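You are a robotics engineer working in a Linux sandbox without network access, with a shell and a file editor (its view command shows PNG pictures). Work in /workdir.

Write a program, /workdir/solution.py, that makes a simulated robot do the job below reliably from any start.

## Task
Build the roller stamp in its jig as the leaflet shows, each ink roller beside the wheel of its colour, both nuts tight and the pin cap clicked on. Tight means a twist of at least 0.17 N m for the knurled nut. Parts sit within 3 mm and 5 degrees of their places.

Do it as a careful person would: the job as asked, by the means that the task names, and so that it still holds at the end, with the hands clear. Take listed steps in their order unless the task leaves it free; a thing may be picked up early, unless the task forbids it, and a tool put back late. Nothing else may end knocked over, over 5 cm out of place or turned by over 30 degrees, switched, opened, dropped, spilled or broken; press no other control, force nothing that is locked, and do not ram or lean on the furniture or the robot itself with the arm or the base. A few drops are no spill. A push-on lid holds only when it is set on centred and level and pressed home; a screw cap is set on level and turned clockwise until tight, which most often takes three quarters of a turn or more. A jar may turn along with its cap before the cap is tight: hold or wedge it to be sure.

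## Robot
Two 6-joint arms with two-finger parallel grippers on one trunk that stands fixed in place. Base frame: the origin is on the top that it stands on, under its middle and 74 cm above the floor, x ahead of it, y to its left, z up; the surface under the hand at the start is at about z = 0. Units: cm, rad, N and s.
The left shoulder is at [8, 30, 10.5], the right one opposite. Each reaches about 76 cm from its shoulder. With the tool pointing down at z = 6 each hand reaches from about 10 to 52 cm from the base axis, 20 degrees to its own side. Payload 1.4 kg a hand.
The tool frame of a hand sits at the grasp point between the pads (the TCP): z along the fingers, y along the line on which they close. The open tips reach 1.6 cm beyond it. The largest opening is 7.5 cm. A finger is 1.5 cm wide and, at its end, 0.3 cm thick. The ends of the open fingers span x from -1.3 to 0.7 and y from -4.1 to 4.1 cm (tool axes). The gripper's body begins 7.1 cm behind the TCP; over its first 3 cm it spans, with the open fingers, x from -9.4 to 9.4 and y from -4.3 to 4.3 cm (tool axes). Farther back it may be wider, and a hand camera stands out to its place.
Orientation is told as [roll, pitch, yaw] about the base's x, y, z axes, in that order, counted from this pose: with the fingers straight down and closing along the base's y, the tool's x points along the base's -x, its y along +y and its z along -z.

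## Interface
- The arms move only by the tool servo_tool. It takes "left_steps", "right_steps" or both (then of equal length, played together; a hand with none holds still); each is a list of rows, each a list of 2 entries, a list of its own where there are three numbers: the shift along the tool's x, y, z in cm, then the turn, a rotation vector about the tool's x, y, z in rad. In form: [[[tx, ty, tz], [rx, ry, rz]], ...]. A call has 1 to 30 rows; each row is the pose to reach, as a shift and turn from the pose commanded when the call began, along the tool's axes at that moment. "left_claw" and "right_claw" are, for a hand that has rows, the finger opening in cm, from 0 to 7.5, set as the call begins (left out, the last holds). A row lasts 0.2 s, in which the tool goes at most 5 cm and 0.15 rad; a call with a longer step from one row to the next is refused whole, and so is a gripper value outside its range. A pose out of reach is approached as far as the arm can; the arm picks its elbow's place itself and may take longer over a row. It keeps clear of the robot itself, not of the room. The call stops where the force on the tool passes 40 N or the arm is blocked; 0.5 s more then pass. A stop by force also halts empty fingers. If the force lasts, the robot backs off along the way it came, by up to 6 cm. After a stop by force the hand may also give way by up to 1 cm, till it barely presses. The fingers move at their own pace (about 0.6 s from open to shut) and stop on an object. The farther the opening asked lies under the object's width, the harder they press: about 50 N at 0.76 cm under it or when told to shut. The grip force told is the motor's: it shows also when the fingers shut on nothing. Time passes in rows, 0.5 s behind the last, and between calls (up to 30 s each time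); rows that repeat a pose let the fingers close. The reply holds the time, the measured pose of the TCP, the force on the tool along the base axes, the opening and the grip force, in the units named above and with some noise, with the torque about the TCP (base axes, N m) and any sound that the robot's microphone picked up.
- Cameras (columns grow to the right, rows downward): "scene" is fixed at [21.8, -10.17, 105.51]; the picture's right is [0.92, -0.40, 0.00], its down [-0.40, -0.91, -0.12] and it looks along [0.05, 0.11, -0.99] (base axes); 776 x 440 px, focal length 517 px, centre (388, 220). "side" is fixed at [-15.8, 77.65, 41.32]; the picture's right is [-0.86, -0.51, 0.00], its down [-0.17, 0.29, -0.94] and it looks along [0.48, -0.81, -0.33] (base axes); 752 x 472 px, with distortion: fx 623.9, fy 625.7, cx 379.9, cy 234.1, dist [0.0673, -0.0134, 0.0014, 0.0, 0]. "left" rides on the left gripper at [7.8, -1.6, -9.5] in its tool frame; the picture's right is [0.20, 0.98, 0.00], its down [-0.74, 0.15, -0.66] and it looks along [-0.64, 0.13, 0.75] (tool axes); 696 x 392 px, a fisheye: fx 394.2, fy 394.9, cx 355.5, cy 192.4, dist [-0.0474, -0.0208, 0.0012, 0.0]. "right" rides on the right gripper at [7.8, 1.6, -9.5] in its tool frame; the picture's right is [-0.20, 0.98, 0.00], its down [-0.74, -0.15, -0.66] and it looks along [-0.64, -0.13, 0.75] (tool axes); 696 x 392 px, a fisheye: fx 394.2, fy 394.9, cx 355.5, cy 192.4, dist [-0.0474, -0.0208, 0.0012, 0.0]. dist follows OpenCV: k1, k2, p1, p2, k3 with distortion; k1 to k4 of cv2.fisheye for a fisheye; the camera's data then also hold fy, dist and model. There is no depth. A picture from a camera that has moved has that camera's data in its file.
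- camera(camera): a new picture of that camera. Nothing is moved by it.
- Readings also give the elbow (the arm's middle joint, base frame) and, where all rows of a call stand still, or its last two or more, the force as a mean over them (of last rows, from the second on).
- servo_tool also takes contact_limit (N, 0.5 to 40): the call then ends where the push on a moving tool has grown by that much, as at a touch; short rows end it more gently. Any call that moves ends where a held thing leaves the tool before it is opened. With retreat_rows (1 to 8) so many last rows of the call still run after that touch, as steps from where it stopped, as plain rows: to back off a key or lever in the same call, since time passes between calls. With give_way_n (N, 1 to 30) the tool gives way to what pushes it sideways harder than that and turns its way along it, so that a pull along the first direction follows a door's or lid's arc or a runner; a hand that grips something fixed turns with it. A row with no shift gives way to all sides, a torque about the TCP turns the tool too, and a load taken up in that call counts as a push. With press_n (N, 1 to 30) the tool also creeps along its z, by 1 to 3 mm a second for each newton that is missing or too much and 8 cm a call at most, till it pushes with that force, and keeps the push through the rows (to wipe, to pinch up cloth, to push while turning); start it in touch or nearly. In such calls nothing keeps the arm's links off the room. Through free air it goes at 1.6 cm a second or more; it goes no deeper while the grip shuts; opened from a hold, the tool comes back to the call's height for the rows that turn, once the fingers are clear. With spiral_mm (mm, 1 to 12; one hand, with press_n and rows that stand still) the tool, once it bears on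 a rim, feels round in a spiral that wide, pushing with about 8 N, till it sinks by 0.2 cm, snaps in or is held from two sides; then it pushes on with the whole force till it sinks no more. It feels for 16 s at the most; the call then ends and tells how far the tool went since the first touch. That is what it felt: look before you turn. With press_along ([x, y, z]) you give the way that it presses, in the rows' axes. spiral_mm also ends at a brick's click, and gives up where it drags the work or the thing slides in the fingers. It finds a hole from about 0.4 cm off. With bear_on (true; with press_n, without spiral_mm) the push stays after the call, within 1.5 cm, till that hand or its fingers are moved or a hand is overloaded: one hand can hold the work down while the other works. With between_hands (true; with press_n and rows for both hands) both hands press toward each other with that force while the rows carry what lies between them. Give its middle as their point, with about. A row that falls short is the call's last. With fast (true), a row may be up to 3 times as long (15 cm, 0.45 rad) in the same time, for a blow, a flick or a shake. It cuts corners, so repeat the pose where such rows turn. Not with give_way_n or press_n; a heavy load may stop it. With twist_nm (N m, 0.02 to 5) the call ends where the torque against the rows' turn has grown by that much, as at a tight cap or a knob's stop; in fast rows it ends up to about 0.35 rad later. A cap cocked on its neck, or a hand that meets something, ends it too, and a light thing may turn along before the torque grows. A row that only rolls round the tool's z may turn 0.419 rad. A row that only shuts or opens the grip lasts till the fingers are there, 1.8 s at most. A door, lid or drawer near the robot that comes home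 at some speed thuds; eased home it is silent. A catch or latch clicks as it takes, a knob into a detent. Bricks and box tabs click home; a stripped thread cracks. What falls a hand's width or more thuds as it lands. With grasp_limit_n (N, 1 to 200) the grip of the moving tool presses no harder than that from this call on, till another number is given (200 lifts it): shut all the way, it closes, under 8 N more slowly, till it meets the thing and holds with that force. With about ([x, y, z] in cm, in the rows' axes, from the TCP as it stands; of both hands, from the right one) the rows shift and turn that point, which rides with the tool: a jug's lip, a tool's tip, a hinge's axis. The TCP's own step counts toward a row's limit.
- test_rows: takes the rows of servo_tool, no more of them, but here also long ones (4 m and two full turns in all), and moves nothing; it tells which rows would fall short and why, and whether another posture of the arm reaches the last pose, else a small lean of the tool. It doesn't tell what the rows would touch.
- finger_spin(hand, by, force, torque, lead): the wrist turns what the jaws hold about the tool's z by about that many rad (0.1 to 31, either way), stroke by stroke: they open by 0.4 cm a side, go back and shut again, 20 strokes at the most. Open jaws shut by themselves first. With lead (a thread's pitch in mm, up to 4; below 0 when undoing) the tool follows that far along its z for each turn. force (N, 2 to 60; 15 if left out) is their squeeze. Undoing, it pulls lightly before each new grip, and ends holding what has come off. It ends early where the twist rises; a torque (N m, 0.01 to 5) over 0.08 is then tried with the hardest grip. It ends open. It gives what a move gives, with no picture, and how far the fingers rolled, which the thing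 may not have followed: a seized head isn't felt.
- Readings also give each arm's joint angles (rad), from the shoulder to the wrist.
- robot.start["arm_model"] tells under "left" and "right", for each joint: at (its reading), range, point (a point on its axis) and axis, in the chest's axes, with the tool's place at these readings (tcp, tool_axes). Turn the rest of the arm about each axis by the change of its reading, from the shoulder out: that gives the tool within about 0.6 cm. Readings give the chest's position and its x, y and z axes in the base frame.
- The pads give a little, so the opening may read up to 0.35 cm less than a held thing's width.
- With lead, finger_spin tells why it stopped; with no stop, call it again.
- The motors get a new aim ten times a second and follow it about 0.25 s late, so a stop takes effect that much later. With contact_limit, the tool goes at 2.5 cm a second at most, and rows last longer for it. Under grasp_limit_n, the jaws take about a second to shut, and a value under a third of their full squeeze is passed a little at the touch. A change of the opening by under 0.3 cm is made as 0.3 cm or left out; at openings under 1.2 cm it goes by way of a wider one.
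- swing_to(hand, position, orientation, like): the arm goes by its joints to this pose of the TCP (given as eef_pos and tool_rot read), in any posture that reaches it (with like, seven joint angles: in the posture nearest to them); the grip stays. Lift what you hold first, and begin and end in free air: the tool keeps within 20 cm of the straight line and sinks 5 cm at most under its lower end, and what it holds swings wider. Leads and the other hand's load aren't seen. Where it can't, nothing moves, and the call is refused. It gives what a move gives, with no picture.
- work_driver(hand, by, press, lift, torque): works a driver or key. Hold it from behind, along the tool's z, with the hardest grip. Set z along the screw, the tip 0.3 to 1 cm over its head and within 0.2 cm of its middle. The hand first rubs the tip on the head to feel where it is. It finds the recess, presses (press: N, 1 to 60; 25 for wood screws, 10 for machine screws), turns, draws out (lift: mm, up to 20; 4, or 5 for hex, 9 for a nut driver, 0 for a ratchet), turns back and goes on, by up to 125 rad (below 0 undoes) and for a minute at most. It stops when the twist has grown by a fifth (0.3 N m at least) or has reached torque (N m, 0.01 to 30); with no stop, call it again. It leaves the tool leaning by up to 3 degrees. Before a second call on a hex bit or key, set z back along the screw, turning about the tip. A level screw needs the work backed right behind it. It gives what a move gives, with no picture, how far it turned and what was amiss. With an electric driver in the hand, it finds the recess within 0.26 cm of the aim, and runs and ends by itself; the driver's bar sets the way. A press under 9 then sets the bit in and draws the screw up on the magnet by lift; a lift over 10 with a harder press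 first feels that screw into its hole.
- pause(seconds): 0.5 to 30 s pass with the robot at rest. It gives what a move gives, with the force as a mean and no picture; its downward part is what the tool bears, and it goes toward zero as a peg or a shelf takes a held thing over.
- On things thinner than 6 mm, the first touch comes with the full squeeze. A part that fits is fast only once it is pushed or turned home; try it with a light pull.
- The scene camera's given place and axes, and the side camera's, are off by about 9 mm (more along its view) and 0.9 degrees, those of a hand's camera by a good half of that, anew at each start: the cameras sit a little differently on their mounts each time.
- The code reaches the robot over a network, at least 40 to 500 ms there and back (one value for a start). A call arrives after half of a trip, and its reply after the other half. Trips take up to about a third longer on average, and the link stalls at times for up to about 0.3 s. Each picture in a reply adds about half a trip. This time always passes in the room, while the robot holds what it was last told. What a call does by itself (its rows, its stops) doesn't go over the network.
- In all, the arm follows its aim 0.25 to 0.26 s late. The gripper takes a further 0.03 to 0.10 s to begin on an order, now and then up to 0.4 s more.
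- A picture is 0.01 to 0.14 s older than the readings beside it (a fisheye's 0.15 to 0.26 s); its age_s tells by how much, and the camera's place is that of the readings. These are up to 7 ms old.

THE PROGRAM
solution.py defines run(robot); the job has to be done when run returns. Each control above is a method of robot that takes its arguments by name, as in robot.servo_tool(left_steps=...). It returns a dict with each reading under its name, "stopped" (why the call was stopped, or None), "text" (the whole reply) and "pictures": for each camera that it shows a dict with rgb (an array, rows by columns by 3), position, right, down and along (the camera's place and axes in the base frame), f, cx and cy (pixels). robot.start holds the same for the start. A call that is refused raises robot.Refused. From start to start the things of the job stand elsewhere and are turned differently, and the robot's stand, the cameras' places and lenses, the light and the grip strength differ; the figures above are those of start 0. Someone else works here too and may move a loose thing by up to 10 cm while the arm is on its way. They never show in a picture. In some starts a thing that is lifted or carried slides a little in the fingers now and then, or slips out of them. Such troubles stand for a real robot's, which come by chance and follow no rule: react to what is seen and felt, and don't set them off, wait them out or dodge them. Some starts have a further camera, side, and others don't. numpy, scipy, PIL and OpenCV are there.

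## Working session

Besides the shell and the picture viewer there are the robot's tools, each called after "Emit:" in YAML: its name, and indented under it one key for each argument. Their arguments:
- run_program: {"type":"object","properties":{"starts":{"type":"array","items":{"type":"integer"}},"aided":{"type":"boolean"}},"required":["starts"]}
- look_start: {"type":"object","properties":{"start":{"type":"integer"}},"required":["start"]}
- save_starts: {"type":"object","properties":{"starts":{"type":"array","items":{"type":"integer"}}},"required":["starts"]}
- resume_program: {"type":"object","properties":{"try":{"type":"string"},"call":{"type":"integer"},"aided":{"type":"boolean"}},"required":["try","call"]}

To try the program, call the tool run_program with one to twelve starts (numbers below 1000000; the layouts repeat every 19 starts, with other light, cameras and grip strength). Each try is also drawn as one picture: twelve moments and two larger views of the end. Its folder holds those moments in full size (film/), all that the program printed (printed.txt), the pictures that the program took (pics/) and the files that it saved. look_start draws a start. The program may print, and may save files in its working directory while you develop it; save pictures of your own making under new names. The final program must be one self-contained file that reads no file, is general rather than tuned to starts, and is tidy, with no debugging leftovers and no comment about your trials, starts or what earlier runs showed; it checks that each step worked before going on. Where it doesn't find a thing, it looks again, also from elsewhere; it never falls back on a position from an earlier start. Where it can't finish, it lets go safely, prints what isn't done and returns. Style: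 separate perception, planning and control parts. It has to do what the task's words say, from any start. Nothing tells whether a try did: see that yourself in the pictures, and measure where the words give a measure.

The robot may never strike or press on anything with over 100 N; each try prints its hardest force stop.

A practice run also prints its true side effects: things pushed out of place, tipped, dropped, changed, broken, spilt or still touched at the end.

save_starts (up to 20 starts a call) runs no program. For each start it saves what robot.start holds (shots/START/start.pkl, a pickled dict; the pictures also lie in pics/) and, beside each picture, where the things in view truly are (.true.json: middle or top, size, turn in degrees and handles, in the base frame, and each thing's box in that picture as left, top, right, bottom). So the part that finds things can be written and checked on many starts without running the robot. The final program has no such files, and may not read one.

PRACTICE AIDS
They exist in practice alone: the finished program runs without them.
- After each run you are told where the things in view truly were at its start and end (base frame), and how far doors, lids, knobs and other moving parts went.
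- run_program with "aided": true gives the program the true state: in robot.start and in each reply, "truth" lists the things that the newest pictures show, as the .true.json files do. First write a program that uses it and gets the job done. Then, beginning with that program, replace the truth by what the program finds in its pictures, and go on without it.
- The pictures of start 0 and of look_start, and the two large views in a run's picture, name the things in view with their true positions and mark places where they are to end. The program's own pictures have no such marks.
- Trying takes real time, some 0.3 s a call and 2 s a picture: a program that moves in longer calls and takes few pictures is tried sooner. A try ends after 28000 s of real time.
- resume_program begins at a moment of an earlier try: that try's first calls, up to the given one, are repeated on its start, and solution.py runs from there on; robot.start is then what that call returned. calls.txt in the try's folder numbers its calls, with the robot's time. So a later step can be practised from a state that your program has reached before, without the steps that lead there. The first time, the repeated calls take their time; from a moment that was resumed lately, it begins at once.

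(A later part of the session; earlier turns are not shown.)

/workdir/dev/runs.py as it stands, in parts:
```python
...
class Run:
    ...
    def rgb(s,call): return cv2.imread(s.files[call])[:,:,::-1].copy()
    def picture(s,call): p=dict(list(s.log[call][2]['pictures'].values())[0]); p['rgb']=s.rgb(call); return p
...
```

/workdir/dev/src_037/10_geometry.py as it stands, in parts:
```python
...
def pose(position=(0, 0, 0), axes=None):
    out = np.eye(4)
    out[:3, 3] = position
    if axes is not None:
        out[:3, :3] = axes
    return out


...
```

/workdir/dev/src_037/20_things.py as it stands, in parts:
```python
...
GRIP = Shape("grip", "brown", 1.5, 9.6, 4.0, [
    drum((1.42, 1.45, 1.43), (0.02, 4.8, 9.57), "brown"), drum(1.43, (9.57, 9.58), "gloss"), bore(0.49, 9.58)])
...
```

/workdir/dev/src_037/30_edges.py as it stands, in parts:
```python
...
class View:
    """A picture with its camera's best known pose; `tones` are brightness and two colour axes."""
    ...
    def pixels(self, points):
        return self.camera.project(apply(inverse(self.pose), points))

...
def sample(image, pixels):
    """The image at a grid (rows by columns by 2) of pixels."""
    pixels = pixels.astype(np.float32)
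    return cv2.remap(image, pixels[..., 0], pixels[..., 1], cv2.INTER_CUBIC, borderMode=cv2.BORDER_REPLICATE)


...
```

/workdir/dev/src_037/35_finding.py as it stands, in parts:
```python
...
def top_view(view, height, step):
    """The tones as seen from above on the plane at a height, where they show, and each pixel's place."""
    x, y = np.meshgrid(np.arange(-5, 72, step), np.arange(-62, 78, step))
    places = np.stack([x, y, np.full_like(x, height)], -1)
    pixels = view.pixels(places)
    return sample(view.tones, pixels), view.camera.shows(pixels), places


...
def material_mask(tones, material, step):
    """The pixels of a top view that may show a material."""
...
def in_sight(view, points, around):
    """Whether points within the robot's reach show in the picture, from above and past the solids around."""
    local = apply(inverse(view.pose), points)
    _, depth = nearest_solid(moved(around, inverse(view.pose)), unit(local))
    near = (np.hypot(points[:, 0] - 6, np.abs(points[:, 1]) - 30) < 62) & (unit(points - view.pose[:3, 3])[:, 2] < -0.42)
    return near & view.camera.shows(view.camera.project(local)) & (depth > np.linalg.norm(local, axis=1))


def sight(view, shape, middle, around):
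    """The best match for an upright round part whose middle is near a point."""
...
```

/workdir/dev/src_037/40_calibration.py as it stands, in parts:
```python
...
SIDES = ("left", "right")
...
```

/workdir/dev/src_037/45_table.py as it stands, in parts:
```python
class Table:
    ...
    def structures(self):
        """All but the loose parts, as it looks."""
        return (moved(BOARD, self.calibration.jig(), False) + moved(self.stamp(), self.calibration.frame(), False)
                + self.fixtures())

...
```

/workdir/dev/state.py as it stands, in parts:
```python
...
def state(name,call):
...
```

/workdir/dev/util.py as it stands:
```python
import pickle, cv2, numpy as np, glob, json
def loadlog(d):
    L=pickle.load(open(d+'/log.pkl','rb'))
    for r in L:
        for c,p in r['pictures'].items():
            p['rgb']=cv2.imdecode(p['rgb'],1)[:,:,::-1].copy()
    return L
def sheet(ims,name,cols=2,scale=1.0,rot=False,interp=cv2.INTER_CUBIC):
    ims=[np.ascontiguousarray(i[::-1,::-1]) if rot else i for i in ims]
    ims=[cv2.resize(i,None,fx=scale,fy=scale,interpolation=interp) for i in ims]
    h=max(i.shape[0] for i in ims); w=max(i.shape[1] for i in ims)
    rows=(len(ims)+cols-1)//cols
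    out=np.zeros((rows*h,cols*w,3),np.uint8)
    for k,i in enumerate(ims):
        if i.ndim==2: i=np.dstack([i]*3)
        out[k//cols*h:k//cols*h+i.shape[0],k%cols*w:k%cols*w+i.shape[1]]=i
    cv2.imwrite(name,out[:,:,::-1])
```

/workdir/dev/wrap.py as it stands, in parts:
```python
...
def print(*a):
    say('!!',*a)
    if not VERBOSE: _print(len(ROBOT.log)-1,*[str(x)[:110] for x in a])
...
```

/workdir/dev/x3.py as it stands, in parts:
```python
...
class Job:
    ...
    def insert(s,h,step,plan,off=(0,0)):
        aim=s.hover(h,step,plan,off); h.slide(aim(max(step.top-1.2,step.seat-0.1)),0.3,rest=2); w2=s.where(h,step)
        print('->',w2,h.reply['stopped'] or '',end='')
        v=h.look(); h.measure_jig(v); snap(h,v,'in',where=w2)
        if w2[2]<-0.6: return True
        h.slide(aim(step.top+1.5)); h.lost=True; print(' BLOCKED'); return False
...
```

```bash
cd /workdir; cat src/20_things.py; cat src/50_planning.py
```

```text
# ======================================================================================
# The things of the job: their looks, their sizes and the leaflet's order
# ======================================================================================

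# Tones are brightness, red over green and green over blue (logarithms, against the table top).
Material = namedtuple("Material", "tones light_spread hue_spread", defaults=(0.25, 0.087))
MATERIALS = {
    "table": Material((0.0, 0.0, 0.0), 0.2),
    "wood": Material((-0.3, 0.25, 0.32), 0.15),
    "stop": Material((-0.75, 0.3, 0.17), 0.15),
    "steel": Material((0.0, -0.03, -0.06), 0.6),
    "rod": Material((-0.35, 0.0, 0.0), 0.6),
    "finger": Material((-1.1, 0.0, 0.0)),
    "black": Material((-1.1, -0.03, -0.06)),
    "bore": Material((-1.5, 0.0, 0.0), 0.3, 0.2),
    "hub": Material((0.15, 0.0, 0.0), 0.2),
    "tread": Material((-0.4, 0.15, 0.15)),
    "brass": Material((-0.4, 0.15, 0.6), 0.6, 0.15),
    "thread": Material((-1.3, 0.2, 0.75), 0.3, 0.2),
    "gloss": Material((-0.45, 0.25, 0.04), 0.6, 0.25),
    "brown": Material((-0.65, 0.3, 0.06), 0.4),
    "red": Material((-0.6, 0.95, 0.0)),
    "yellow": Material((-0.25, 0.14, 0.85)),
    "green": Material((-0.55, -0.63, 0.46)),
    "blue": Material((-0.5, -0.37, -0.55)),
    "purple": Material((-0.45, 0.35, -0.68)),
}
COLOURS = ("red", "yellow", "green", "blue", "purple")

# The jig's frame has its origin on the table under the stamp, and y along the stamp.
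Rod = namedtuple("Rod", "y radius top")
AXLE, PIN, POST = Rod(6.25, 0.4, 12.3), Rod(2.57, 0.3, 12.4), Rod(-6.25, 0.4, 12.3)
RODS = (AXLE, PIN, POST)
FLOOR, COLLAR, PITCH, DECK, THREAD_PITCH = 1.6, 0.35, 1.9, 11.6, 0.125


def board_solids():
    """The jig: a board with six stops, between which the stamp's frame has a little play."""
    solids = [box((-3.97, 3.97), (-10.48, 10.48), (0, 1.16), "wood")]
    for end in (-1, 1):
        solids.append(box((-1.18, 1.18), (7.83 * end, 9.09 * end), (1.16, 1.57), "stop"))
        for side in (-1, 1):
            solids.append(box((1.6 * side, 2.78 * side), (3.81 * end, 6.19 * end), (1.16, 1.57), "stop"))
            solids.append(drum(0.31, (1.16, 1.31), "steel", (9.6 * end,), 3.0 * side, sides=12))
    return solids


def frame_solids():
    rods = [drum(rod.radius - np.array([0, 0, 0.11]), (FLOOR, rod.top - 0.25, rod.top), "rod", (rod.y,), sides=16)
            for rod in RODS]
    return rods + [drum(1.6, (1.16, FLOOR), "steel", (AXLE.y, POST.y)),
                   drum(0.8, (FLOOR, FLOOR + COLLAR), ys=(AXLE.y,), traced=False, sides=12)]


# The leaflet's origin is on the table under the middle of its lower edge; its sheet leans back.
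SHEET = pose(axes=rot([0, 0.59, 0]))


def leaflet_solid():
    """The leaflet with the room under it."""
    sheet = apply(SHEET, list(product([-0.15], (-21.3, 21.3), (0.0, 32.2))))
    return Solid(np.vstack([sheet, sheet * [1, 1, 0] + [2.0, 0, 0]]), traced=False)


def leaflet_lines():
    """Points on the lines that frame the leaflet's lower panels, and the way that each line runs."""
    rows = [(0, y, z, 0, 1, 0) for z in (1.6, 10.3, 19.0) for y in np.arange(-20, 20.1, 1.0)]
    columns = [(0, 8.08 * k, z, 0, 0, 1) for k in np.arange(-2.5, 3) for z in np.arange(2, 19, 0.8)
               if z > 10.3 or k not in (-1.5, 0.5)]
    lines = np.array(rows + columns, float)
    return apply(SHEET, lines[:, :3]), apply(SHEET, lines[:, 3:])


def stand_solids():
    """The robot's mast and the feet of its arms, in the base frame."""
    solids = [drum(5.6, (0, 5.0), traced=False, sides=12), drum(4.2, (5.0, 30.0), x=-1.0, traced=False, sides=12)]
    for y in (-30.0, 30.0):
        solids += [box((2.3, 9.7), (y - 10.2, y + 10.2), (0, 0.6), traced=False),
                   drum(4.8, (0, 14.0), ys=(y,), x=6.0, traced=False, sides=12)]
    return solids


BOARD, FRAME, LEAFLET, STAND = board_solids(), frame_solids(), [leaflet_solid()], stand_solids()

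# Roughly the room round the arms' feet that the robot doesn't let a hand enter.
GUARDS = [guard for y in (-30.0, 30.0) for guard in
          (capsule((6, y - 7, 4.2), (6, y + 7, 4.2), 4.75, 120), capsule((6, y, 0), (6, y, 10.6), 6.8, 120))]

# Rough hulls of what stands on either side of this kit, from the jig: stamps, another kit and its leaflet.
NEIGHBOURS = [box((20, 33), (23, 37), (0, 4), traced=False), box((-30, 15), (-87, -41), (0, 4), traced=False),
              leaflet_solid().moved(pose((15, -62, 0)))]


def bore(radius, height, y=0.0, material="bore"):
    return drum(radius, (height, height + 0.01), material, (y,), sides=20)


class Shape:
    """A kind of part, with its origin under its middle; the fingertips go `pinch` above that.

    Its looks are `solids`, or `mounted` where they differ on the stamp.
    """

    def __init__(self, name, material, radius, height, pinch, solids, ys=(0.0,), mounted=None):
        self.name, self.material, self.solids, self.mounted = name, material, solids, mounted or solids
        self.radius, self.height, self.pinch = radius, height, pinch
        self.hull = drum(radius, (0, height), ys=ys, sides=12, traced=False)


WHEELS = [Shape(f"{colour} wheel", colour, 2.45, 1.2, 0.15, [
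    drum(2.3, (0, 1.19), "tread", traced=False), drum(2.15, (1.19, 1.2), colour), bore(0.45, 1.2)])
    for colour in COLOURS]
ROLLERS = [Shape(f"{colour} roller", colour, 1.2, 1.9, 0.4, [
    drum((1.05, 1.2, 1.2, 1.05), (0.28, 0.4, 1.5, 1.62), colour), drum(0.78, (0.04, 1.86), "hub"), bore(0.36, 1.86)])
    for colour in COLOURS]
SPACER = Shape("spacer", "black", 1.0, 0.7, 0.05, [drum(1.0, (0.04, 0.66), "black"), drum(0.45, (0.66, 0.67), traced=False)])
GRIP = Shape("grip", "brown", 1.5, 9.6, 4.0, [
    drum((1.42, 1.45, 1.43), (0.02, 4.8, 9.57), "brown"), drum(1.43, (9.57, 9.58), "gloss"), bore(0.49, 9.58)])
PLATE = Shape("side plate", "steel", 1.6, 0.4, -0.4, [
    drum(1.6, (0.39, 0.4), "steel", (AXLE.y, POST.y)), drum(1.59, (0, 0.39), "stop", (AXLE.y, POST.y), traced=False),
    *(bore(rod.radius + 0.045, 0.4, rod.y) for rod in RODS)],
    ys=(AXLE.y, POST.y), mounted=[drum(1.6, (0, 0.4), "steel", (AXLE.y, POST.y))])
NUT = Shape("nut", "brass", 1.2, 1.2, 0.25, [
    drum(1.2, (0.03, 1.14), "brass"), drum(1.2, (1.14, 1.15), "brass"), bore(0.42, 1.15, material="thread")])
CAP = Shape("pin cap", "black", 0.7, 1.4, 0.35, [drum((0.7, 0.7, 0.5, 0.2), (0.03, 1.2, 1.32, 1.4), "black")])

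# The side plate is laid out on two joined bars of this height.
PLATE_REST = 1.2
BARS = [box((-1.95, 1.95), (3.7 * end, 4.7 * end), (0, PLATE_REST), "wood", False) for end in (-1, 1)] + [
    box((-0.65, 0.65), (-3.7, 3.7), (0, 0.6), traced=False)]


class Step(namedtuple("Step", "shape y seat top")):
    """A part with the place of its origin in the jig, and the height at which it meets its rod."""

    @property
    def rest(self):
        """The height at which the part stays when it's let go."""
        return self.top - 0.12 if self.shape is NUT else self.seat + 0.1 * (self.shape is CAP)


def leaflet_steps():
    steps = []
    for level, wheel in enumerate(WHEELS):
        seat = FLOOR + COLLAR + level * PITCH
        if level:
            steps.append(Step(SPACER, AXLE.y, seat - SPACER.height, AXLE.top))
        steps.append(Step(wheel, AXLE.y, seat, AXLE.top))
    steps += [Step(roller, PIN.y, FLOOR + level * PITCH, PIN.top) for level, roller in enumerate(ROLLERS)]
    return steps + [Step(GRIP, POST.y, FLOOR, POST.top), Step(PLATE, 0.0, DECK - PLATE.height, AXLE.top + 0.3),
                    Step(NUT, AXLE.y, DECK, AXLE.top), Step(NUT, POST.y, DECK, POST.top), Step(CAP, PIN.y, DECK, PIN.top)]


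STEPS = leaflet_steps()

# Sections through a finger, from its tip: z, front x, back x, inner y and outer y.
FINGER = ((1.58, 0.72, -0.49, -0.013, 0.29), (-1.1, 0.72, -2.865, 0.074, 0.763),
          (-4.77, 0.7, -6.14, 0.318, 2.306), (-6.3, 0.75, -9.4, 0.35, 2.5))
TIP = np.array([0.12, 0.0, FINGER[0][0]])


@lru_cache(maxsize=None)
def finger_slabs(side):
    return [Solid(np.array([(x, side * y, z) for z, front, back, inner, outer in FINGER[k:k + 2]
                            for x, y in ((front, inner), (front, outer), (back, inner), (back, outer - 0.1))]),
                  *(("finger", True) if k < 2 else ("any", False))) for k in range(3)]


def finger_solids(width, traced=False):
    """What a hand's camera sees of its own gripper, in the tool's axes."""
    slabs = [slab.moved(pose((0, side * width / 2, 0)), traced and slab.traced)
             for side in (-1, 1) for slab in finger_slabs(side)]
    return slabs + [box((-9.4, 0.9), (-4.5, 4.5), (-9, -5.7), traced=False)]


PARKED = np.array([-1.0, -0.6, 2.0, 1.3, np.pi / 2, 0.0])


def arm_solids(kinematics, joints):
    """Rough hulls of an arm's links and its gripper, in the base frame."""
    tool, hinges = kinematics.chain(joints)
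    links = [capsule(a, b, 4.6) for a, b in zip(hinges, hinges[1:])]
    return links + moved([box((-9.4, 10.0), (-4.5, 4.5), (-16, -5.7), traced=False), *finger_solids(7.5)], tool)


def camera_mount(side):
    """The pose in which a hand's camera is meant to sit on the tool."""
    place = np.array([7.8, -1.6 if side == "left" else 1.6, -9.5])
    along, right = -unit(place + 0.34 * UP), unit(np.cross(UP, place))
    return pose(place, np.column_stack([right, np.cross(along, right), along]))
# ======================================================================================
# Planning: where the hand has room, how to hold each part, and how to get there
# ======================================================================================

TILTS = (0.0, 0.1, 0.2, 0.32, 0.45, 0.6, -0.25, -0.45, -0.6)
YAWS = np.linspace(-np.pi, np.pi, 36, endpoint=False)


@lru_cache(maxsize=None)
def hand_spheres(side, width):
    """Middles and radii of spheres that fill the gripper and its camera, in the tool's axes."""
    sections, spheres = np.array(FINGER).T, []
    for z in (1.45, 1.1, 0.6, 0.0, -0.7, -1.4, -2.2, -3.1, -4.1, -5.2):
        front, back, inner, outer = (np.interp(-z, -sections[0], values) for values in sections[1:])
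        radius = (outer - inner) / 2
        spheres += [(x, sign * (width / 2 + inner + radius), z, radius)
                    for x in np.linspace(back + radius, front - radius, 4 if z > 0.5 else 6) for sign in (-1, 1)]
    spheres += [(x, y, -7.5, 1.3) for x in np.linspace(-8.1, -0.5, 5) for y in np.linspace(-3.3, 3.3, 5)]
    camera = camera_mount(side)[:3, 3]
    spheres += [(*(camera + [0.5, 0, -0.5]), 2.3)] + [(x, camera[1] * x / 8, -11.2, 1.2) for x in (0.0, 2.0, 4.0)]
    return np.array(spheres + [(-4.4, 0, z, 3.3) for z in (-11.0, -14.5)])


def load_spheres(shape, held):
    """Spheres round a part that sits in the tool's axes at `held`."""
    middles = [(0, y, z) for y in ((-6.2, -3.1, 0, 3.1, 6.2) if shape is PLATE else (0,))
               for z in np.arange(0.3, shape.height, 1.5)]
    radius = min(shape.radius, 0.8)
    ring = (shape.radius - radius) * rot(YAWS[::6, None] * UP)[:, 0]
    return np.array([(*point, radius) for middle in middles for point in apply(held, ring + middle)])


def clearance(kinematics, joints, spheres, obstacles, floor=True, enough=3.0):
    """For each row of joint angles, the least gap between the arm and the obstacles."""
    tool, hinges = kinematics.chain(joints)
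    links = np.linspace(hinges[:, 1], hinges[:, 2], 5, axis=1)
    points = np.concatenate([spheres[:, :3] @ tool[:, :3, :3].transpose(0, 2, 1) + tool[:, None, :3, 3],
                             links, hinges[:, 3:]], 1)
    radii = np.broadcast_to(np.r_[spheres[:, 3], np.full(6, 4.8)], points.shape[:2])
    gaps = np.minimum(points[..., 2] - radii, enough) if floor else np.full(radii.shape, enough)
    low, high = points - (radii + enough)[..., None], points + (radii + enough)[..., None]
    for solid in obstacles:
        least, most = solid.corners.min(0), solid.corners.max(0)
        rows = np.flatnonzero(np.all((low.min(1) < most) & (high.max(1) > least), axis=-1))
        row, column = np.nonzero(np.all((low[rows] < most) & (high[rows] > least), axis=-1))
        near = rows[row], column
        gaps[near] = np.minimum(gaps[near], solid.distance(points[near]) - radii[near])
    return gaps.min(1)


def hand_axes(tilt, yaw):
    """The tool's axes; `tilt` points the fingers away from the camera."""
    return rot(UP * yaw) @ rot([0, -tilt, 0]) @ TOOL_DOWN


def hold(shape, tilt, yaw):
    """The tool's pose on a part, in the part's frame."""
    axes = hand_axes(tilt, yaw)
    return pose(UP * (shape.pinch + 0.6 * np.sin(abs(tilt))) - axes @ TIP, axes)


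def grasp(part, tilt, yaw):
    """The tool's pose on a loose part, with the fingertips kept off the table."""
    return shifted(part.pose @ hold(part.shape, tilt, yaw), UP * max(0.0, 0.03 - part.pose[2, 3] - part.shape.pinch))


def headroom(shape):
    """How far above its grasp the hand is clear of a part."""
    return max(shape.height - shape.pinch, 1.6)


def raised(tool, rise, slant=0.0):
    """A tool pose higher up; with a slant also shifted to its camera's side, by that share of the rise."""
    return shifted(tool, rise * (UP + slant * unit(tool[:3, 0] * [1, 1, 0])))


def column_room(kinematics, tools, rises, spheres, obstacles, slant=0.0):
    """For each tool pose and rise: the joints' room to their limits, and the gap to the obstacles."""
    joints, room = (a.reshape(len(tools), len(rises), -1) for a in
                    kinematics.solve(np.array([raised(tool, rise, slant) for tool in tools for rise in rises])))
    gaps = np.zeros(room.shape[:2])
    reached = room[..., 0] > 0
    if reached.any():
        gaps[reached] = clearance(kinematics, joints[reached], spheres, obstacles, floor=False, enough=2.0)
    return room[..., 0], gaps


def tightness(room, gap, least=0.1):
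    """A cost that grows as a joint nears its limit or the hand nears something; inf if it's too near."""
    cost = (0.06 / np.maximum(room, 0.01)) ** 2 + (0.5 / np.maximum(gap, 0.1)) ** 2 + 200 * np.maximum(0.1 - gap, 0)
    return np.where((room > 0.035) & (gap > least), cost, np.inf)


def tilt_cost(shape, tilt):
    """Upright is best. Tilted back, the camera looks down too steeply to tell heights well;
    tilted far forward, it doesn't see the top of the tall grip."""
    return 4.0 * abs(tilt) + 3.0 * (tilt < 0) + 4.0 * (shape is GRIP and tilt > 0.4)


Pick = namedtuple("Pick", "cost side tilt yaw slant opening part")
Place = namedtuple("Place", "cost yaw release sweep")
COST = attrgetter("cost")


def hidden_share(part, eyes, obstacles):
    """How much of a part's top is hidden from each of some points."""
    shares = np.zeros(len(eyes))
    for way in ((1, 0, 0), (0, 1, 0), (-1, 0, 0), (0, -1, 0)):
        point = apply(part.pose, 0.7 * part.shape.radius * np.array(way) + UP * part.shape.height)
        _, depth = nearest_solid(moved(obstacles, pose(-point)), unit(eyes - point))
        shares += (depth < np.linalg.norm(eyes - point, axis=1)) / 4
    return shares


def plan_picks(kinematics, side, tilt, part, obstacles, tried=()):
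    """The ways to take a part off the table, or to set it down there; ways like those tried cost more.
    Beside an arm's foot the hand may come in at a slant."""
    shape = part.shape
    yaws = np.array([-np.pi / 2, np.pi / 2]) if shape is PLATE else YAWS
    tools = np.array([grasp(part, tilt, yaw) for yaw in yaws])
    rises = np.r_[0.0, 0.7, 1.5, np.linspace(2.5, headroom(shape) + 3.0, 3)]
    obstacles = [solid for solid in obstacles if solid not in GUARDS and solid.distance(part.pose[:3, 3]) < 35]
    extras = 8.0 * hidden_share(part, (tools @ camera_mount(side))[:, :3, 3] + UP * 2.0, obstacles)
    for old in tried:
        if old.side == side and old.part.shape is shape and apart(old.part.pose, part.pose) < 2.0:
            extras += 15 * np.exp(-(wrap(yaws - old.yaw) / 0.5) ** 2 - ((tilt - old.tilt) / 0.3) ** 2)
    cornered = min(guard.distance(part.pose[:3, 3]) for guard in GUARDS) < shape.radius + 2.0
    picks = []
    for (margin, extra), slant in product(((0.8, 0.0), (0.35, 2.0)), (0.0, -1.0)[:1 + cornered]):
        opening = 2 * (shape.radius + margin)
        room, gaps = column_room(kinematics, tools, rises, hand_spheres(side, opening), obstacles, slant)
        leeway = column_room(kinematics, tools, rises, hand_spheres(side, opening), GUARDS, slant)[1].min(1)
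        costs = tightness(room.min(1), gaps.min(1), -0.15) + extras + extra + 2 * abs(slant)
        costs += np.where(leeway > -0.2, 10 * np.maximum(1.4 - leeway, 0), np.inf)
        picks += [Pick(cost, side, tilt, yaw, slant, opening, part) for cost, yaw in zip(costs, yaws) if np.isfinite(cost)]
    return sorted(picks, key=COST)


def plan_first_look(kinematics, pick, obstacles):
    """A tool pose over a pick; for a tall part it stands back, so that the camera sees all of it."""
    shape = pick.part.shape
    tool = raised(grasp(pick.part, pick.tilt, pick.yaw), headroom(shape) + 3.0, pick.slant)
    back = unit(tool[:3, 0] * [1, 1, 0]) * shape.height * (shape is GRIP)
    return (first_clear(kinematics, pick.side, [shifted(tool, back * share) for share in (0.5, 0.3)], obstacles) + [tool])[0]


def plan_places(kinematics, side, tool, step, frame, obstacles):
    """The ways to lead a part down its rod with the tool at a pose in the part's frame. Each has the
    part's yaw, the height at which the hand has to let go, and how far it can turn a nut from there."""
    shape = step.shape
    yaws = np.zeros(1) if shape is PLATE else YAWS
    tools = np.array([frame @ flat_pose(0, step.y, yaw) @ tool for yaw in yaws])
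    heights = np.r_[step.top + 1.5, np.linspace(step.top, step.seat, int((step.top - step.seat) / 0.7) + 2)]
    above = [solid for solid in obstacles if solid.corners[:, 2].max() > step.seat + shape.pinch + 0.05]
    width = 2 * shape.radius + (1.6 if shape is NUT else 0.3)
    room, gaps = column_room(kinematics, tools, heights, hand_spheres(side, width), above)
    room, gaps = np.minimum.accumulate(room, 1), np.minimum.accumulate(gaps, 1)
    costs = tightness(room, gaps) + 0.3 * (heights - step.seat) + np.maximum(heights - step.seat - 4.0, 0) * 3
    costs[:, heights > max(step.top - 1.3, step.seat + 0.01)] = np.inf
    releases, costs, sweeps = heights[costs.argmin(1)], costs.min(1), np.zeros(len(yaws))
    if shape is NUT:
        free = np.cumprod([np.roll(costs < 2.5, k) for k in range(len(yaws))], axis=0)
        sweeps = (free.sum(0) - 1) * 2 * np.pi / len(yaws)
        costs = np.where(sweeps > 0.6, costs + 8 / np.maximum(sweeps, 0.1), np.inf)
    return sorted(Place(*values) for values in zip(costs, yaws, releases, sweeps) if np.isfinite(values[0]))


class Planner:
    """Chooses the hand, the part and the grasp for a step."""

    DOUBT_COST, FAIR_COST = 40.0, 20.0

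    def __init__(self, table, step):
        self.table, self.step = table, step
        self.arms = {side: table.calibration.kinematics(side) for side in SIDES}
        self.place_cost = lru_cache(maxsize=None)(self.place_cost)

    def place_cost(self, side, tilt, yaw=0.0):
        obstacles = self.table.obstacles(side, self.table.parts(self.step.shape))
        places = plan_places(self.arms[side], side, hold(self.step.shape, tilt, yaw), self.step,
                             self.table.calibration.frame(), obstacles)
        return (places[0].cost if places else np.inf) + tilt_cost(self.step.shape, tilt)

    def picks(self, part, leaving):
        """The best way to take a part for each hand and tilt; for the plate also for each side of it."""
        obstacles, count = {side: self.table.obstacles(side, [leaving]) for side in SIDES}, 4 if part.shape is PLATE else 1
        return [pick for side, tilt in product(SIDES, TILTS)
                for pick in plan_picks(self.arms[side], side, tilt, part, obstacles[side], self.table.tried)[:count]]

    def through(self, pick):
        """A pick with the cost of the placing that follows it."""
        return pick._replace(cost=pick.cost + self.place_cost(pick.side, pick.tilt, pick.yaw * (pick.part.shape is PLATE)))

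    def relays(self, picks, spots):
        """For some spots on the table: a pick, and a way to set that part down there for a better grasp."""
        part = picks[0].part
        for spot in spots:
            ways = self.picks(part._replace(pose=flat_pose(*spot[:2], heading(self.table.calibration.jig()))), part)
            onward = min((self.through(way).cost for way in ways), default=np.inf)
            for pick, way in product(picks, ways):
                if (pick.side, pick.tilt) == (way.side, way.tilt) and (part.shape is not PLATE or pick.yaw == way.yaw):
                    yield pick._replace(cost=pick.cost + way.cost + tilt_cost(part.shape, pick.tilt) + onward + 10), way

    def choose(self, spots):
        """The best pick, and where to set the part down if it can't go to its rod with that grasp."""
        options = []
        parts = sorted((part for part in self.table.parts(self.step.shape) if part.score > 0.6), key=self.table.credit, reverse=True)
        for part in parts:
            doubt = self.DOUBT_COST * (self.table.credit(parts[0]) - self.table.credit(part))
            if doubt < min((pick.cost for pick, _ in options), default=np.inf):
                picks = [pick._replace(cost=pick.cost + doubt) for pick in self.picks(part, part)]
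                options += [(self.through(pick), None) for pick in picks]
                if picks and min(pick.cost for pick, _ in options) > self.FAIR_COST:
                    options += self.relays(picks, spots)
        options = [option for option in options if np.isfinite(option[0].cost)]
        return min(options, key=lambda option: option[0].cost, default=(None, None))

    def regrasp(self):
        """The best hand and tilt for a part that is on its rod."""
        return min(product(SIDES, TILTS), key=lambda way: self.place_cost(*way))


def plan_spots(table, view, shape, count=6):
    """Bare spots on the table before the jig, well apart from each other, where both hands may reach."""
    jig = table.calibration.jig()[:3, 3]
    places = np.array(list(product(np.arange(12, jig[0] + 6, 2.0), np.arange(-24, 24.1, 2.0), [0.0])))
    size = np.abs(shape.hull.corners[:, :2]).max()
    gaps = np.min([solid.distance(places + UP * 0.3) for solid in table.obstacles()], axis=0) - size
    merits = np.minimum(gaps, 6.0) - 0.25 * np.linalg.norm(places - [24.0, jig[1] / 3, 0.0], axis=1)
    merits[(gaps < 1.0) | ~find_bare_spots(view, places, size + 0.5)] = -np.inf
    spots = []
    while len(spots) < count and np.isfinite(merits.max()):
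        spots.append(places[merits.argmax()])
        merits[np.linalg.norm(places - spots[-1], axis=1) < 5.0] = -np.inf
    return spots


def first_clear(kinematics, side, tools, obstacles):
    """The first of some tool poses that the arm reaches with room to spare, as a list of one or none."""
    room, gaps = column_room(kinematics, tools, [0.0], hand_spheres(side, 7.5), obstacles)
    return [tool for tool, fits in zip(tools, (room[:, 0] > 0.08) & (gaps[:, 0] > 1.5)) if fits][:1]


def plan_jig_views(kinematics, side, jig, obstacles):
    """Tool poses from which the hand's camera sees the jig, from several sides."""
    dx, dy, _ = jig[:3, 3] - kinematics.base
    views = []
    for turn, lead in ((0.0, 0.65), (0.8, 0.55), (-0.8, 0.55), (0.0, 0.45)):
        tools = [flat_pose(*jig[:2, 3], np.arctan2(dy, dx) + turn * share)
                 @ pose((-(height - 5) * np.tan(lead + tilt), 0, height), hand_axes(tilt, 0)) @ pose(-camera_mount(side)[:3, 3])
                 for share, height, tilt in product((1.0, 0.7, 0.4), (27, 24), TILTS[:5])]
        views += first_clear(kinematics, side, tools, obstacles)
    return views


def plan_lookouts(kinematics, side, obstacles):
    """Tool poses from which the hand's camera sees the table round the arm."""
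    views = []
    for swing, reach in ((-0.2, 14), (-0.2, 32), (0.4, 32), (0.4, 14), (1.0, 14), (1.0, 32)):
        tools = [flat_pose(*kinematics.base[:2], kinematics.hand * swing) @ pose((reach, 0, 19), hand_axes(tilt, 0))
                 for tilt in (-0.2, *TILTS[:6])]
        views += first_clear(kinematics, side, tools, obstacles)
    return views


def joint_path(corners, step=0.08):
    """Rows of joint angles, at most a step apart, along straight lines through some corners."""
    legs = [np.linspace(a, b, int(np.abs(b - a).max() / step) + 2)[1:] for a, b in zip(corners, corners[1:]) if (a != b).any()]
    return np.vstack(legs or corners[-1:])


def route(kinematics, start, goal, spheres, obstacles):
    """Rows of joint angles from start to goal: the shortest of some arches that keeps clear."""
    lifts = np.array([[0, 0, 0, 0, 0, 0], [0, -0.12, -0.03, 0, 0, 0], [0, -0.3, 0.05, -0.05, 0, 0], [0, -0.6, 0.3, -0.15, 0, 0]])
    ends = clearance(kinematics, np.array([start, goal]), spheres, obstacles)
    options = []
    for up, down in product(lifts, lifts):
        corners = [start, *np.clip([start + up, goal + down], *(kinematics.limits + [0.05, -0.05]).T), goal]
        path = joint_path(corners, 0.03)
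        along = np.cumsum(np.linalg.norm(np.diff(kinematics.forward(np.vstack([start, path]))[:, :3, 3], axis=0), axis=1))
        wanted = np.minimum(np.minimum(ends[0] + 0.2 * along, ends[1] + 0.2 * (along[-1] - along)) - 0.3, 2.5)
        lack = max(0.0, (wanted - clearance(kinematics, path, spheres, obstacles)).max())
        options.append((200 * lack + along[-1], len(options), corners))
        if not lack and len(options) == 1:
            break
    return joint_path(min(options)[2])
```

```bash
cd /workdir; python - <<'E'
import glob,re,numpy as np
for d in sorted(glob.glob('runs/03[479]_*')):
    out=[];cur=None;first=False
    for l in open(d+'/lines.txt'):
        m=re.search(r' take (.*) (left|right) tilt (\S+)',l)
        if m: cur=m.group(1)+'/'+m.group(3); first=True
        m=re.search(r'held shift \[(.*?)\] turn \[(.*?)\]',l)
        if m:
            s=np.array(m.group(1).split(),float); t=np.array(m.group(2).split(),float)
            if np.linalg.norm(s)>(0.45 if first else 0.25) or np.linalg.norm(t)>0.07: out.append('%s%s %s t%.2f'%(cur,'*' if first else '',s,np.linalg.norm(t)))
            first=False
        if 'left the tool' in l and 'STOP' in l: out.append('OUT '+cur)
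    print(d[5:],out)
E
```

```text
034_start14 []
034_start16 []
034_start17 []
034_start18 []
037_start19 ['spacer/0.20 [-0.15 -0.01  0.25] t0.03', 'grip/0.32* [ 0.42  0.01 -0.23] t0.01']
037_start20 []
037_start22 []
037_start24 ['grip/0.45* [ 0.41 -0.   -0.29] t0.01', 'grip/0.60* [ 1.33 -0.04  1.72] t0.02']
037_start29 []
037_start30 ['blue wheel/0.00 [ 0.05 -0.02  0.36] t0.01', 'nut/0.32* [0.2  0.01 0.51] t0.02']
037_start32 []
037_start34 []
037_start35 []
037_start36 ['spacer/0.10* [ 0.65 -0.01  0.15] t0.01']
037_start37 []
037_start84 []
039_start21 []
039_start23 []
039_start25 []
039_start26 ['nut/0.32* [-0.11 -0.   -0.02] t0.09', 'nut/0.32 [-0.03 -0.03  0.2 ] t0.08']
039_start28 []
039_start31 ['yellow roller/0.60* [ 0.2   0.01 -0.13] t0.08']
039_start33 ['nut/0.60* [ 0.29 -0.01  0.32] t0.12', 'nut/0.60 [-0.36  0.   -0.18] t0.12']
039_start38 ['OUT side plate/0.20', 'OUT side plate/0.45', 'side plate/0.20* [0.47 0.   0.07] t0.05']
039_start43 ['OUT side plate/0.20', 'OUT side plate/0.45', 'nut/0.32* [ 0.4  -0.    0.87] t0.02']
039_start51 []
039_start55 []
039_start56 ['OUT side plate/0.00']
```

```bash
cd /workdir; awk '/== 15/,/== 16/' runs/039_start55/lines.txt | grep -v "    near" | cut -c1-170 | head -70; grep -n "grip" runs/039_start55/lines.txt | cut -c1-170 | head -40
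```

```text
 661  1330 == 15 mounting the grip
 684  1378 take grip right tilt 0.32 yaw 0.70 [41.76 -0.02] score 0.73 cost 1.65
 687  1384     part 0.11/85 x2 13 LOW
 687  1384 !! mounting the grip: the grip is not where it was seen
 689  1392 == 15 mounting the grip
 722  1451 take grip right tilt 0.20 yaw 2.09 [22.   -3.75] score 0.77 cost 1.59
 725  1462     part 0.02/175 x2 0 LOW
 725  1462 !! mounting the grip: the grip is not where it was seen
 728  1473 == 15 mounting the grip
 767  1542 take grip right tilt 0.32 yaw 1.57 [41.26 -1.  ] score 0.68 cost 3.08
 770  1551     part 0.01/102 x2 1 LOW
 770  1551 !! mounting the grip: the grip is not where it was seen
 772  1557 == 15 mounting the grip
 811  1627 take grip right tilt -0.25 yaw -1.40 [41.27 -0.99] score 0.68 cost 4.95
 814  1638     part 0.02/136 x2 0 LOW
 814  1638 !! mounting the grip: the grip is not where it was seen
 816  1646 == 15 mounting the grip
 817  1646 take grip right tilt -0.25 yaw -2.27 [ 0.92 -8.45] score 0.71 cost 5.10
 821  1663     part 0.75/156 x2 1 
 824  1667     part 0.70/184 x2 1 
 827  1674     slide take err [ 0.01 -0.04  0.03] z 5.68
 831  1680     slide take err [-0.07  0.02  0.09] z 8.73
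 832  1680     load 0.82/292 x2 1 
 832  1680     held shift [0.07 0.   0.04] turn [ 0. -0.  0.] w 2.84
 836  1697     load 0.83/289 x2 0 
 836  1697     held shift [ 0.01 -0.    0.  ] turn [-0.  0. -0.] w 2.84
 836  1697     jig 0.94/247 x2 0 
 838  1701     hover [0.03 0.01 0.4 ] beside (0, 0, 0) release 0.00
 839  1703     slide thread err [-0.13  0.01  1.09] z 17.70
 843  1707     load 0.82/289 x2 0 
 843  1707     held shift [-0.01  0.   -0.01] turn [-0. -0. -0.] w 2.84
 843  1707     jig 0.92/245 x2 0 
 849  1716     hover [ 0.09 -0.03  0.37] beside (0, 0, 0) release 0.00
 850  1718     slide thread err [ 0.05 -0.   -0.02] z 16.58
 851  1722     slide mount err [-0.02 -0.    0.07] z 7.23
 853  1725     slide mount err [0.09 0.11 0.22] z 8.91
 854  1725     jig 0.90/531 x2 5 
 855  1728     presence 0.41
 855  1728 == 16 mounting the side plate
22:  37   101     near yellow w(38.4,19.2)88 nut(52.9,23.6)67 grip(47.1,31.2)56 nut(53.2,31.4)54 red roll(57.9,32.3)50
23:  40   107     near grip(66.1,22.9)64 red roll(57.0,32.4)51
46:  84   202     near yellow w(38.2,19.1)87 nut(53.2,23.7)72 pin cap(61.7,30.4)68 grip(48.2,31.4)54 red roll(58.0,32.2)50
47:  87   208     near grip(65.2,23.3)66 red roll(56.8,32.3)55
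69: 127   291     near yellow w(38.4,19.0)88 nut(53.2,23.6)69 grip(45.7,31.6)67 nut(53.6,31.4)53 grip(51.6,31.8)53
92: 168   369     near spacer(34.9,-2.4)74 nut(53.3,23.6)69 grip(45.9,31.6)68 grip(51.8,31.8)53 red roll(58.4,32.3)50
93: 171   375     near grip(65.6,23.1)62
115: 212   458     near spacer(34.7,-2.1)71 nut(53.2,23.4)67 grip(50.5,31.6)53 red roll(58.2,32.2)49
116: 215   463     near grip(65.6,23.1)62
138: 255   541     near nut(53.2,23.4)64 grip(48.7,31.4)54 red roll(58.6,32.1)49 nut(53.7,31.7)47
139: 258   547     near grip(65.5,23.1)65
166: 310   644     near grip(45.9,31.6)67 pin cap(62.2,30.6)64 grip(51.6,31.8)52 nut(53.6,31.5)51 red roll(58.3,32.2)48
167: 313   650     near grip(66.5,22.7)64
189: 354   733     near nut(53.4,23.6)70 grip(45.4,31.4)68 grip(51.6,31.8)53 red roll(58.4,32.1)50
190: 357   738     near grip(65.6,23.0)63 nut(59.3,33.9)54
212: 399   815     near grip(45.2,31.4)67 pin cap(61.9,30.6)63 grip(50.9,31.7)52 red roll(58.2,32.1)50
213: 402   820     near grip(65.6,23.1)64
235: 440   889     near nut(53.1,23.4)63 grip(48.4,31.4)54 nut(53.5,31.4)52 red roll(58.1,32.2)49
239: 452   910     near pin cap(13.5,-13.5)93 red roll(13.3,-18.4)92 green ro(26.6,-21.5)92 blue rol(8.4,-18.0)84 grip(13.6,-15.3)80
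258: 485   987     near nut(53.1,23.6)70 grip(50.5,31.6)53
259: 488   993     near grip(65.0,23.1)63
284: 536  1086     near nut(53.1,23.5)68 grip(45.3,31.3)67 grip(51.4,31.8)53 nut(53.5,31.6)51
308: 587  1184     near nut(53.2,23.6)73 grip(45.7,31.4)67 grip(51.4,31.6)53 nut(53.4,31.5)51
311: 596  1200     near pin cap(13.6,-13.1)95 purple r(19.9,-11.0)93 grip(22.9,10.7)63
315: 608  1233     near nut(38.8,-11.6)95 pin cap(13.4,-13.8)95 nut(38.1,-22.7)95 blue rol(8.3,-18.4)82 grip(0.4,-8.7)73
349: 661  1330 == 15 mounting the grip
350: 667  1342     near grip(45.5,31.4)68 nut(52.9,23.6)68 grip(51.2,31.8)54
351: 670  1348     near grip(65.4,23.1)63
355: 682  1368     near nut(38.9,-11.4)97 nut(38.2,-22.4)95 pin cap(13.5,-13.5)95 side pla(37.7,1.7)82 grip(41.8,-0.0)73
356: 684  1378 take grip right tilt 0.32 yaw 0.70 [41.76 -0.02] score 0.73 cost 1.65
357: 687  1384     near grip(46.5,17.5)69 pin cap(35.5,6.9)66 nut(53.2,23.9)55
359: 687  1384 !! mounting the grip: the grip is not where it was seen
360: 689  1392 == 15 mounting the grip
361: 693  1397     near grip(45.7,31.4)67 pin cap(61.9,30.6)63 nut(53.4,31.3)54 grip(51.4,31.8)53
366: 708  1423     near nut(38.9,-11.4)98 nut(38.2,-22.3)96 pin cap(13.5,-13.5)94 side pla(37.7,1.8)81 grip(41.9,0.1)70
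368: 716  1440     near grip(48.0,-53.7)61
370: 722  1451     near nut(38.8,-11.7)97 nut(38.2,-22.7)96 grip(22.0,-3.7)77 pin cap(22.9,0.3)75 pin cap(23.0,-1.5)72
371: 722  1451 take grip right tilt 0.20 yaw 2.09 [22.   -3.75] score 0.77 cost 1.59
374: 725  1462 !! mounting the grip: the grip is not where it was seen
375: 728  1473 == 15 mounting the grip
```

View /workdir/runs/039_start55/film.png

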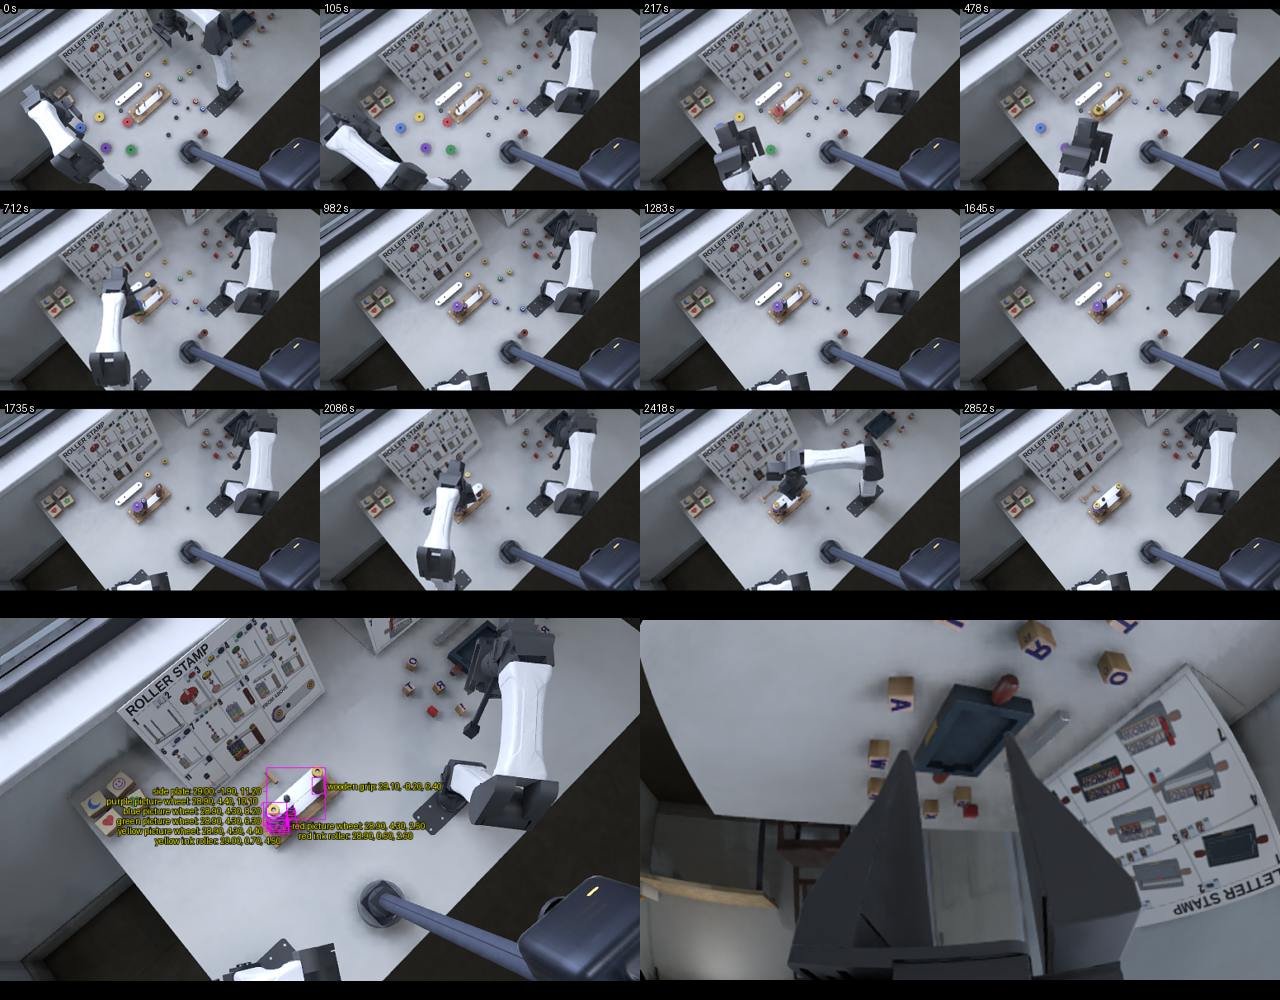

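```bash
cd /workdir; cat dev/test_scene.py dev/state.py; python - <<'E'
import sys; sys.path.insert(0,'/workdir/dev')
from runs import *
R=Run('039_start55')
for n in R.notes:
    if n['tag']=='survey' and list(R.log[n['call']][2]['pictures'])[0]=='scene':
        print(n['call'],[(np.round(p[2][1][:2,3],1).tolist(),round(p[2][2],2)) for p in n['seen'] if p[2][0][1]=='grip'])
R=Run('039_start51')
for n in R.notes:
    if n['tag']=='survey' and list(R.log[n['call']][2]['pictures'])[0]=='scene':
        print(n['call'],[(p[2][0][1],np.round(p[2][1][:2,3],1).tolist(),round(p[2][2],2)) for p in n['seen'] if p[2][0][1] in('spacer','pin cap')])
E
```

```text
import sys,time; sys.path.insert(0,'/workdir/dev')
from state import *
old=open('/workdir/dev/src_034/35_finding.py').read(); old=old[old.index('def find_round_parts'):old.index('def stands_free')].replace('find_round_parts','old_find')
for name in sys.argv[1:]:
    R=Run(name); call=[n['call'] for n in R.notes if n['tag']=='check' and n['index']==1][0]
    R,G,job=state(name,call); exec(old,G)
    c=[i for i in R.files if i>call and 'scene' in R.files[i]][0]
    v=G['View'](R.picture(c)); v.pose=job.scene_pose
    around=job.table.structures()+[s for side in G['SIDES'] for s in job.table.parked[side]]+[s for p in job.table.parts(G['PLATE']) for s in G['moved'](G['PLATE'].solids,p.pose)]
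    shapes=[s for s in job.table.needed() if s is not G['PLATE']]
    t=time.time(); A=G['old_find'](v,shapes,around); t1=time.time(); B=G['find_round_parts'](v,shapes,around); t2=time.time()
    f=lambda A,B:['%s(%.0f,%.0f)%.0f'%(a.shape.name[:8],*a.pose[:2,3],100*a.score) for a in A if not any(b.shape is a.shape and G['apart'](a.pose,b.pose)<1 for b in B)]
    print(name,len(A),len(B),'%.1f %.1f'%(t1-t,t2-t1),'lost',*f(A,B),'| new',*f(B,A))
"""state(RUN, call): the present code with the job's state at the last check before a call"""
import sys; sys.path.insert(0,'/workdir/dev')
from runs import *
def state(name,call):
    R=Run(name); c=R.check(call); G={'RESUME':c['data'],'VERBOSE':True}
    for f in sorted(glob.glob('/workdir/src/*.py'))+['/workdir/dev/wrap.py']: exec(compile(open(f).read(),f,'exec'),G)
    class Fake:
        class Refused(Exception): pass
        start=c['data']['start']
    G['ROBOT']=G['Logged'](Fake()); job=G['Job'](G['ROBOT'])
    return R,G,job
5 []Traceback (most recent call last):
  File "<stdin>", line 5, in <module>
IndexError: list index out of range
```

```bash
cd /workdir; python - <<'E'
import sys; sys.path.insert(0,'/workdir/dev')
from runs import *
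for name,shapes in (('039_start55',('grip',)),('039_start51',('spacer','pin cap'))):
  R=Run(name)
  for n in R.notes:
    if n['tag']=='survey' and 'scene' in R.files.get(n['call'],''):
        print(n['call'],[(p[2][0][1][:3],np.round(p[2][1][:2,3],1).tolist(),round(p[2][2],2)) for p in n['seen'] if p[2][0][1] in shapes])
E
```

```text
5 []
34 []
81 []
124 []
165 []
209 []
252 []
307 []
351 []
396 []
437 []
482 []
533 []
584 []
637 []
664 []
690 []
729 []
773 []
817 []
858 []
886 []
1142 []
1471 []
5 [('pin', [6.8, 2.2], 0.94), ('spa', [26.0, 43.1], 0.92), ('spa', [32.2, 5.3], 0.92), ('spa', [27.3, 2.8], 0.91), ('pin', [45.6, 34.4], 0.84), ('pin', [41.4, 31.5], 0.75)]
34 [('pin', [7.7, 3.0], 0.94), ('spa', [32.6, 6.9], 0.92), ('spa', [25.5, 44.0], 0.92), ('spa', [27.9, 4.2], 0.91), ('pin', [45.0, 36.0], 0.85), ('spa', [41.0, 33.4], 0.77), ('pin', [11.6, 68.5], 0.63)]
63 [('pin', [7.7, 3.0], 0.94), ('spa', [25.5, 44.0], 0.91), ('spa', [32.6, 6.9], 0.91), ('spa', [27.9, 4.2], 0.9), ('pin', [45.0, 35.9], 0.85), ('pin', [41.1, 33.0], 0.83)]
98 [('pin', [7.7, 3.0], 0.94), ('spa', [32.6, 6.9], 0.91), ('spa', [27.9, 4.2], 0.91), ('pin', [45.0, 36.0], 0.84), ('pin', [41.1, 33.0], 0.83)]
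130 [('pin', [7.7, 3.0], 0.94), ('spa', [32.6, 6.9], 0.91), ('spa', [27.9, 4.2], 0.91), ('pin', [45.0, 35.9], 0.84), ('pin', [41.1, 33.0], 0.83)]
161 [('pin', [7.7, 3.0], 0.94), ('spa', [27.9, 4.2], 0.91), ('pin', [45.0, 36.0], 0.84), ('spa', [41.0, 33.4], 0.76)]
189 [('pin', [7.7, 3.0], 0.94), ('spa', [27.9, 4.2], 0.91), ('pin', [45.0, 36.0], 0.85), ('pin', [41.0, 33.1], 0.79)]
218 [('pin', [7.7, 3.0], 0.94), ('pin', [45.0, 36.0], 0.84), ('pin', [11.6, 68.5], 0.63)]
248 [('pin', [7.7, 3.0], 0.94), ('pin', [45.0, 36.0], 0.84), ('pin', [41.1, 33.0], 0.82), ('spa', [41.3, 22.2], 0.75), ('pin', [11.6, 68.5], 0.63)]
254 [('pin', [7.7, 3.0], 0.94), ('pin', [45.0, 36.0], 0.84), ('pin', [41.1, 33.0], 0.82), ('pin', [31.4, -36.2], 0.48)]
266 [('pin', [7.7, 3.0], 0.94), ('pin', [45.0, 36.0], 0.85), ('pin', [41.0, 33.1], 0.8)]
278 [('pin', [7.7, 3.0], 0.94), ('pin', [45.0, 35.9], 0.85), ('spa', [41.1, 33.3], 0.77), ('pin', [11.6, 68.5], 0.63), ('pin', [31.4, -36.1], 0.48)]
284 [('pin', [7.7, 3.0], 0.94), ('pin', [45.0, 36.0], 0.85), ('pin', [41.0, 33.1], 0.79), ('spa', [41.3, 22.1], 0.76), ('pin', [11.6, 68.5], 0.62), ('pin', [31.4, -36.3], 0.48)]
330 [('pin', [7.7, 3.0], 0.94), ('pin', [45.0, 36.0], 0.84), ('pin', [41.0, 33.0], 0.8)]
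371 [('pin', [7.7, 3.0], 0.94), ('pin', [45.0, 35.9], 0.84), ('pin', [41.0, 33.1], 0.8), ('spa', [41.3, 22.1], 0.76)]
417 [('pin', [7.7, 3.0], 0.94), ('pin', [45.0, 35.9], 0.84), ('pin', [41.0, 33.1], 0.8)]
458 [('pin', [7.7, 3.0], 0.94), ('pin', [45.0, 35.9], 0.84), ('pin', [41.1, 33.0], 0.83)]
499 [('pin', [7.7, 3.0], 0.94), ('pin', [45.0, 36.0], 0.84), ('pin', [41.1, 33.0], 0.82), ('pin', [11.6, 68.5], 0.63)]
```

```bash
cd /workdir; python - <<'E'
import sys; sys.path.insert(0,'/workdir/dev')
from state import *
from util import sheet
R,G,job=state('039_start55',664)
globals().update({k:v for k,v in G.items() if not k.startswith('__') and k not in('R','print')})
v=View(R.picture(664)); v.pose=job.scene_pose
around=job.table.structures()+[s for side in SIDES for s in job.table.parked[side]]
mid=np.array([0.92,-8.45,4.8])
print(in_sight(v,mid[None],around), sight(v,GRIP,mid,around), v.pose[:3,3])
step=0.2
tops={h:top_view(v,h,step) for h in (0.9,4.5,7.5)}
ims=[]
p=v.pixels(mid).astype(int); im=R.rgb(664)[p[1]-40:p[1]+40,p[0]-40:p[0]+40]; ims.append(cv2.resize(im,(400,400),interpolation=cv2.INTER_CUBIC))
for h,(t,sh,pl) in tops.items():
    m=material_mask(t,'brown',step)&sh
    r,c=int((-8.45+62)/step),int((0.92+5)/step)
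    ims.append(cv2.resize(np.uint8(np.dstack([m[r-40:r+40,0:80]*255]*3)),(400,400),interpolation=0))
sheet(ims,'/tmp/a.png',4)
px=v.pixels(np.array([[0.92,-8.45,z] for z in (0.5,2,4,6,8,9.6)])); print(sample(v.tones,px))
E
```

```text
[False] Sighting(shape=<Shape object at 0x7f0ea5186d50>, pose=array([[ 1.  ,  0.  ,  0.  ,  0.65],
       [ 0.  ,  1.  ,  0.  , -8.74],
       [ 0.  ,  0.  ,  1.  ,  0.  ],
       [ 0.  ,  0.  ,  0.  ,  1.  ]]), score=0.567071820575664) [  1.64  15.12 103.3 ]
[[[-0.51  0.1   0.01]]

 [[-0.54  0.13  0.02]]

 [[-0.51  0.18  0.02]]

 [[-0.7   0.4   0.08]]

 [[-0.7   0.38  0.09]]

 [[-1.32  0.51  0.09]]]
```

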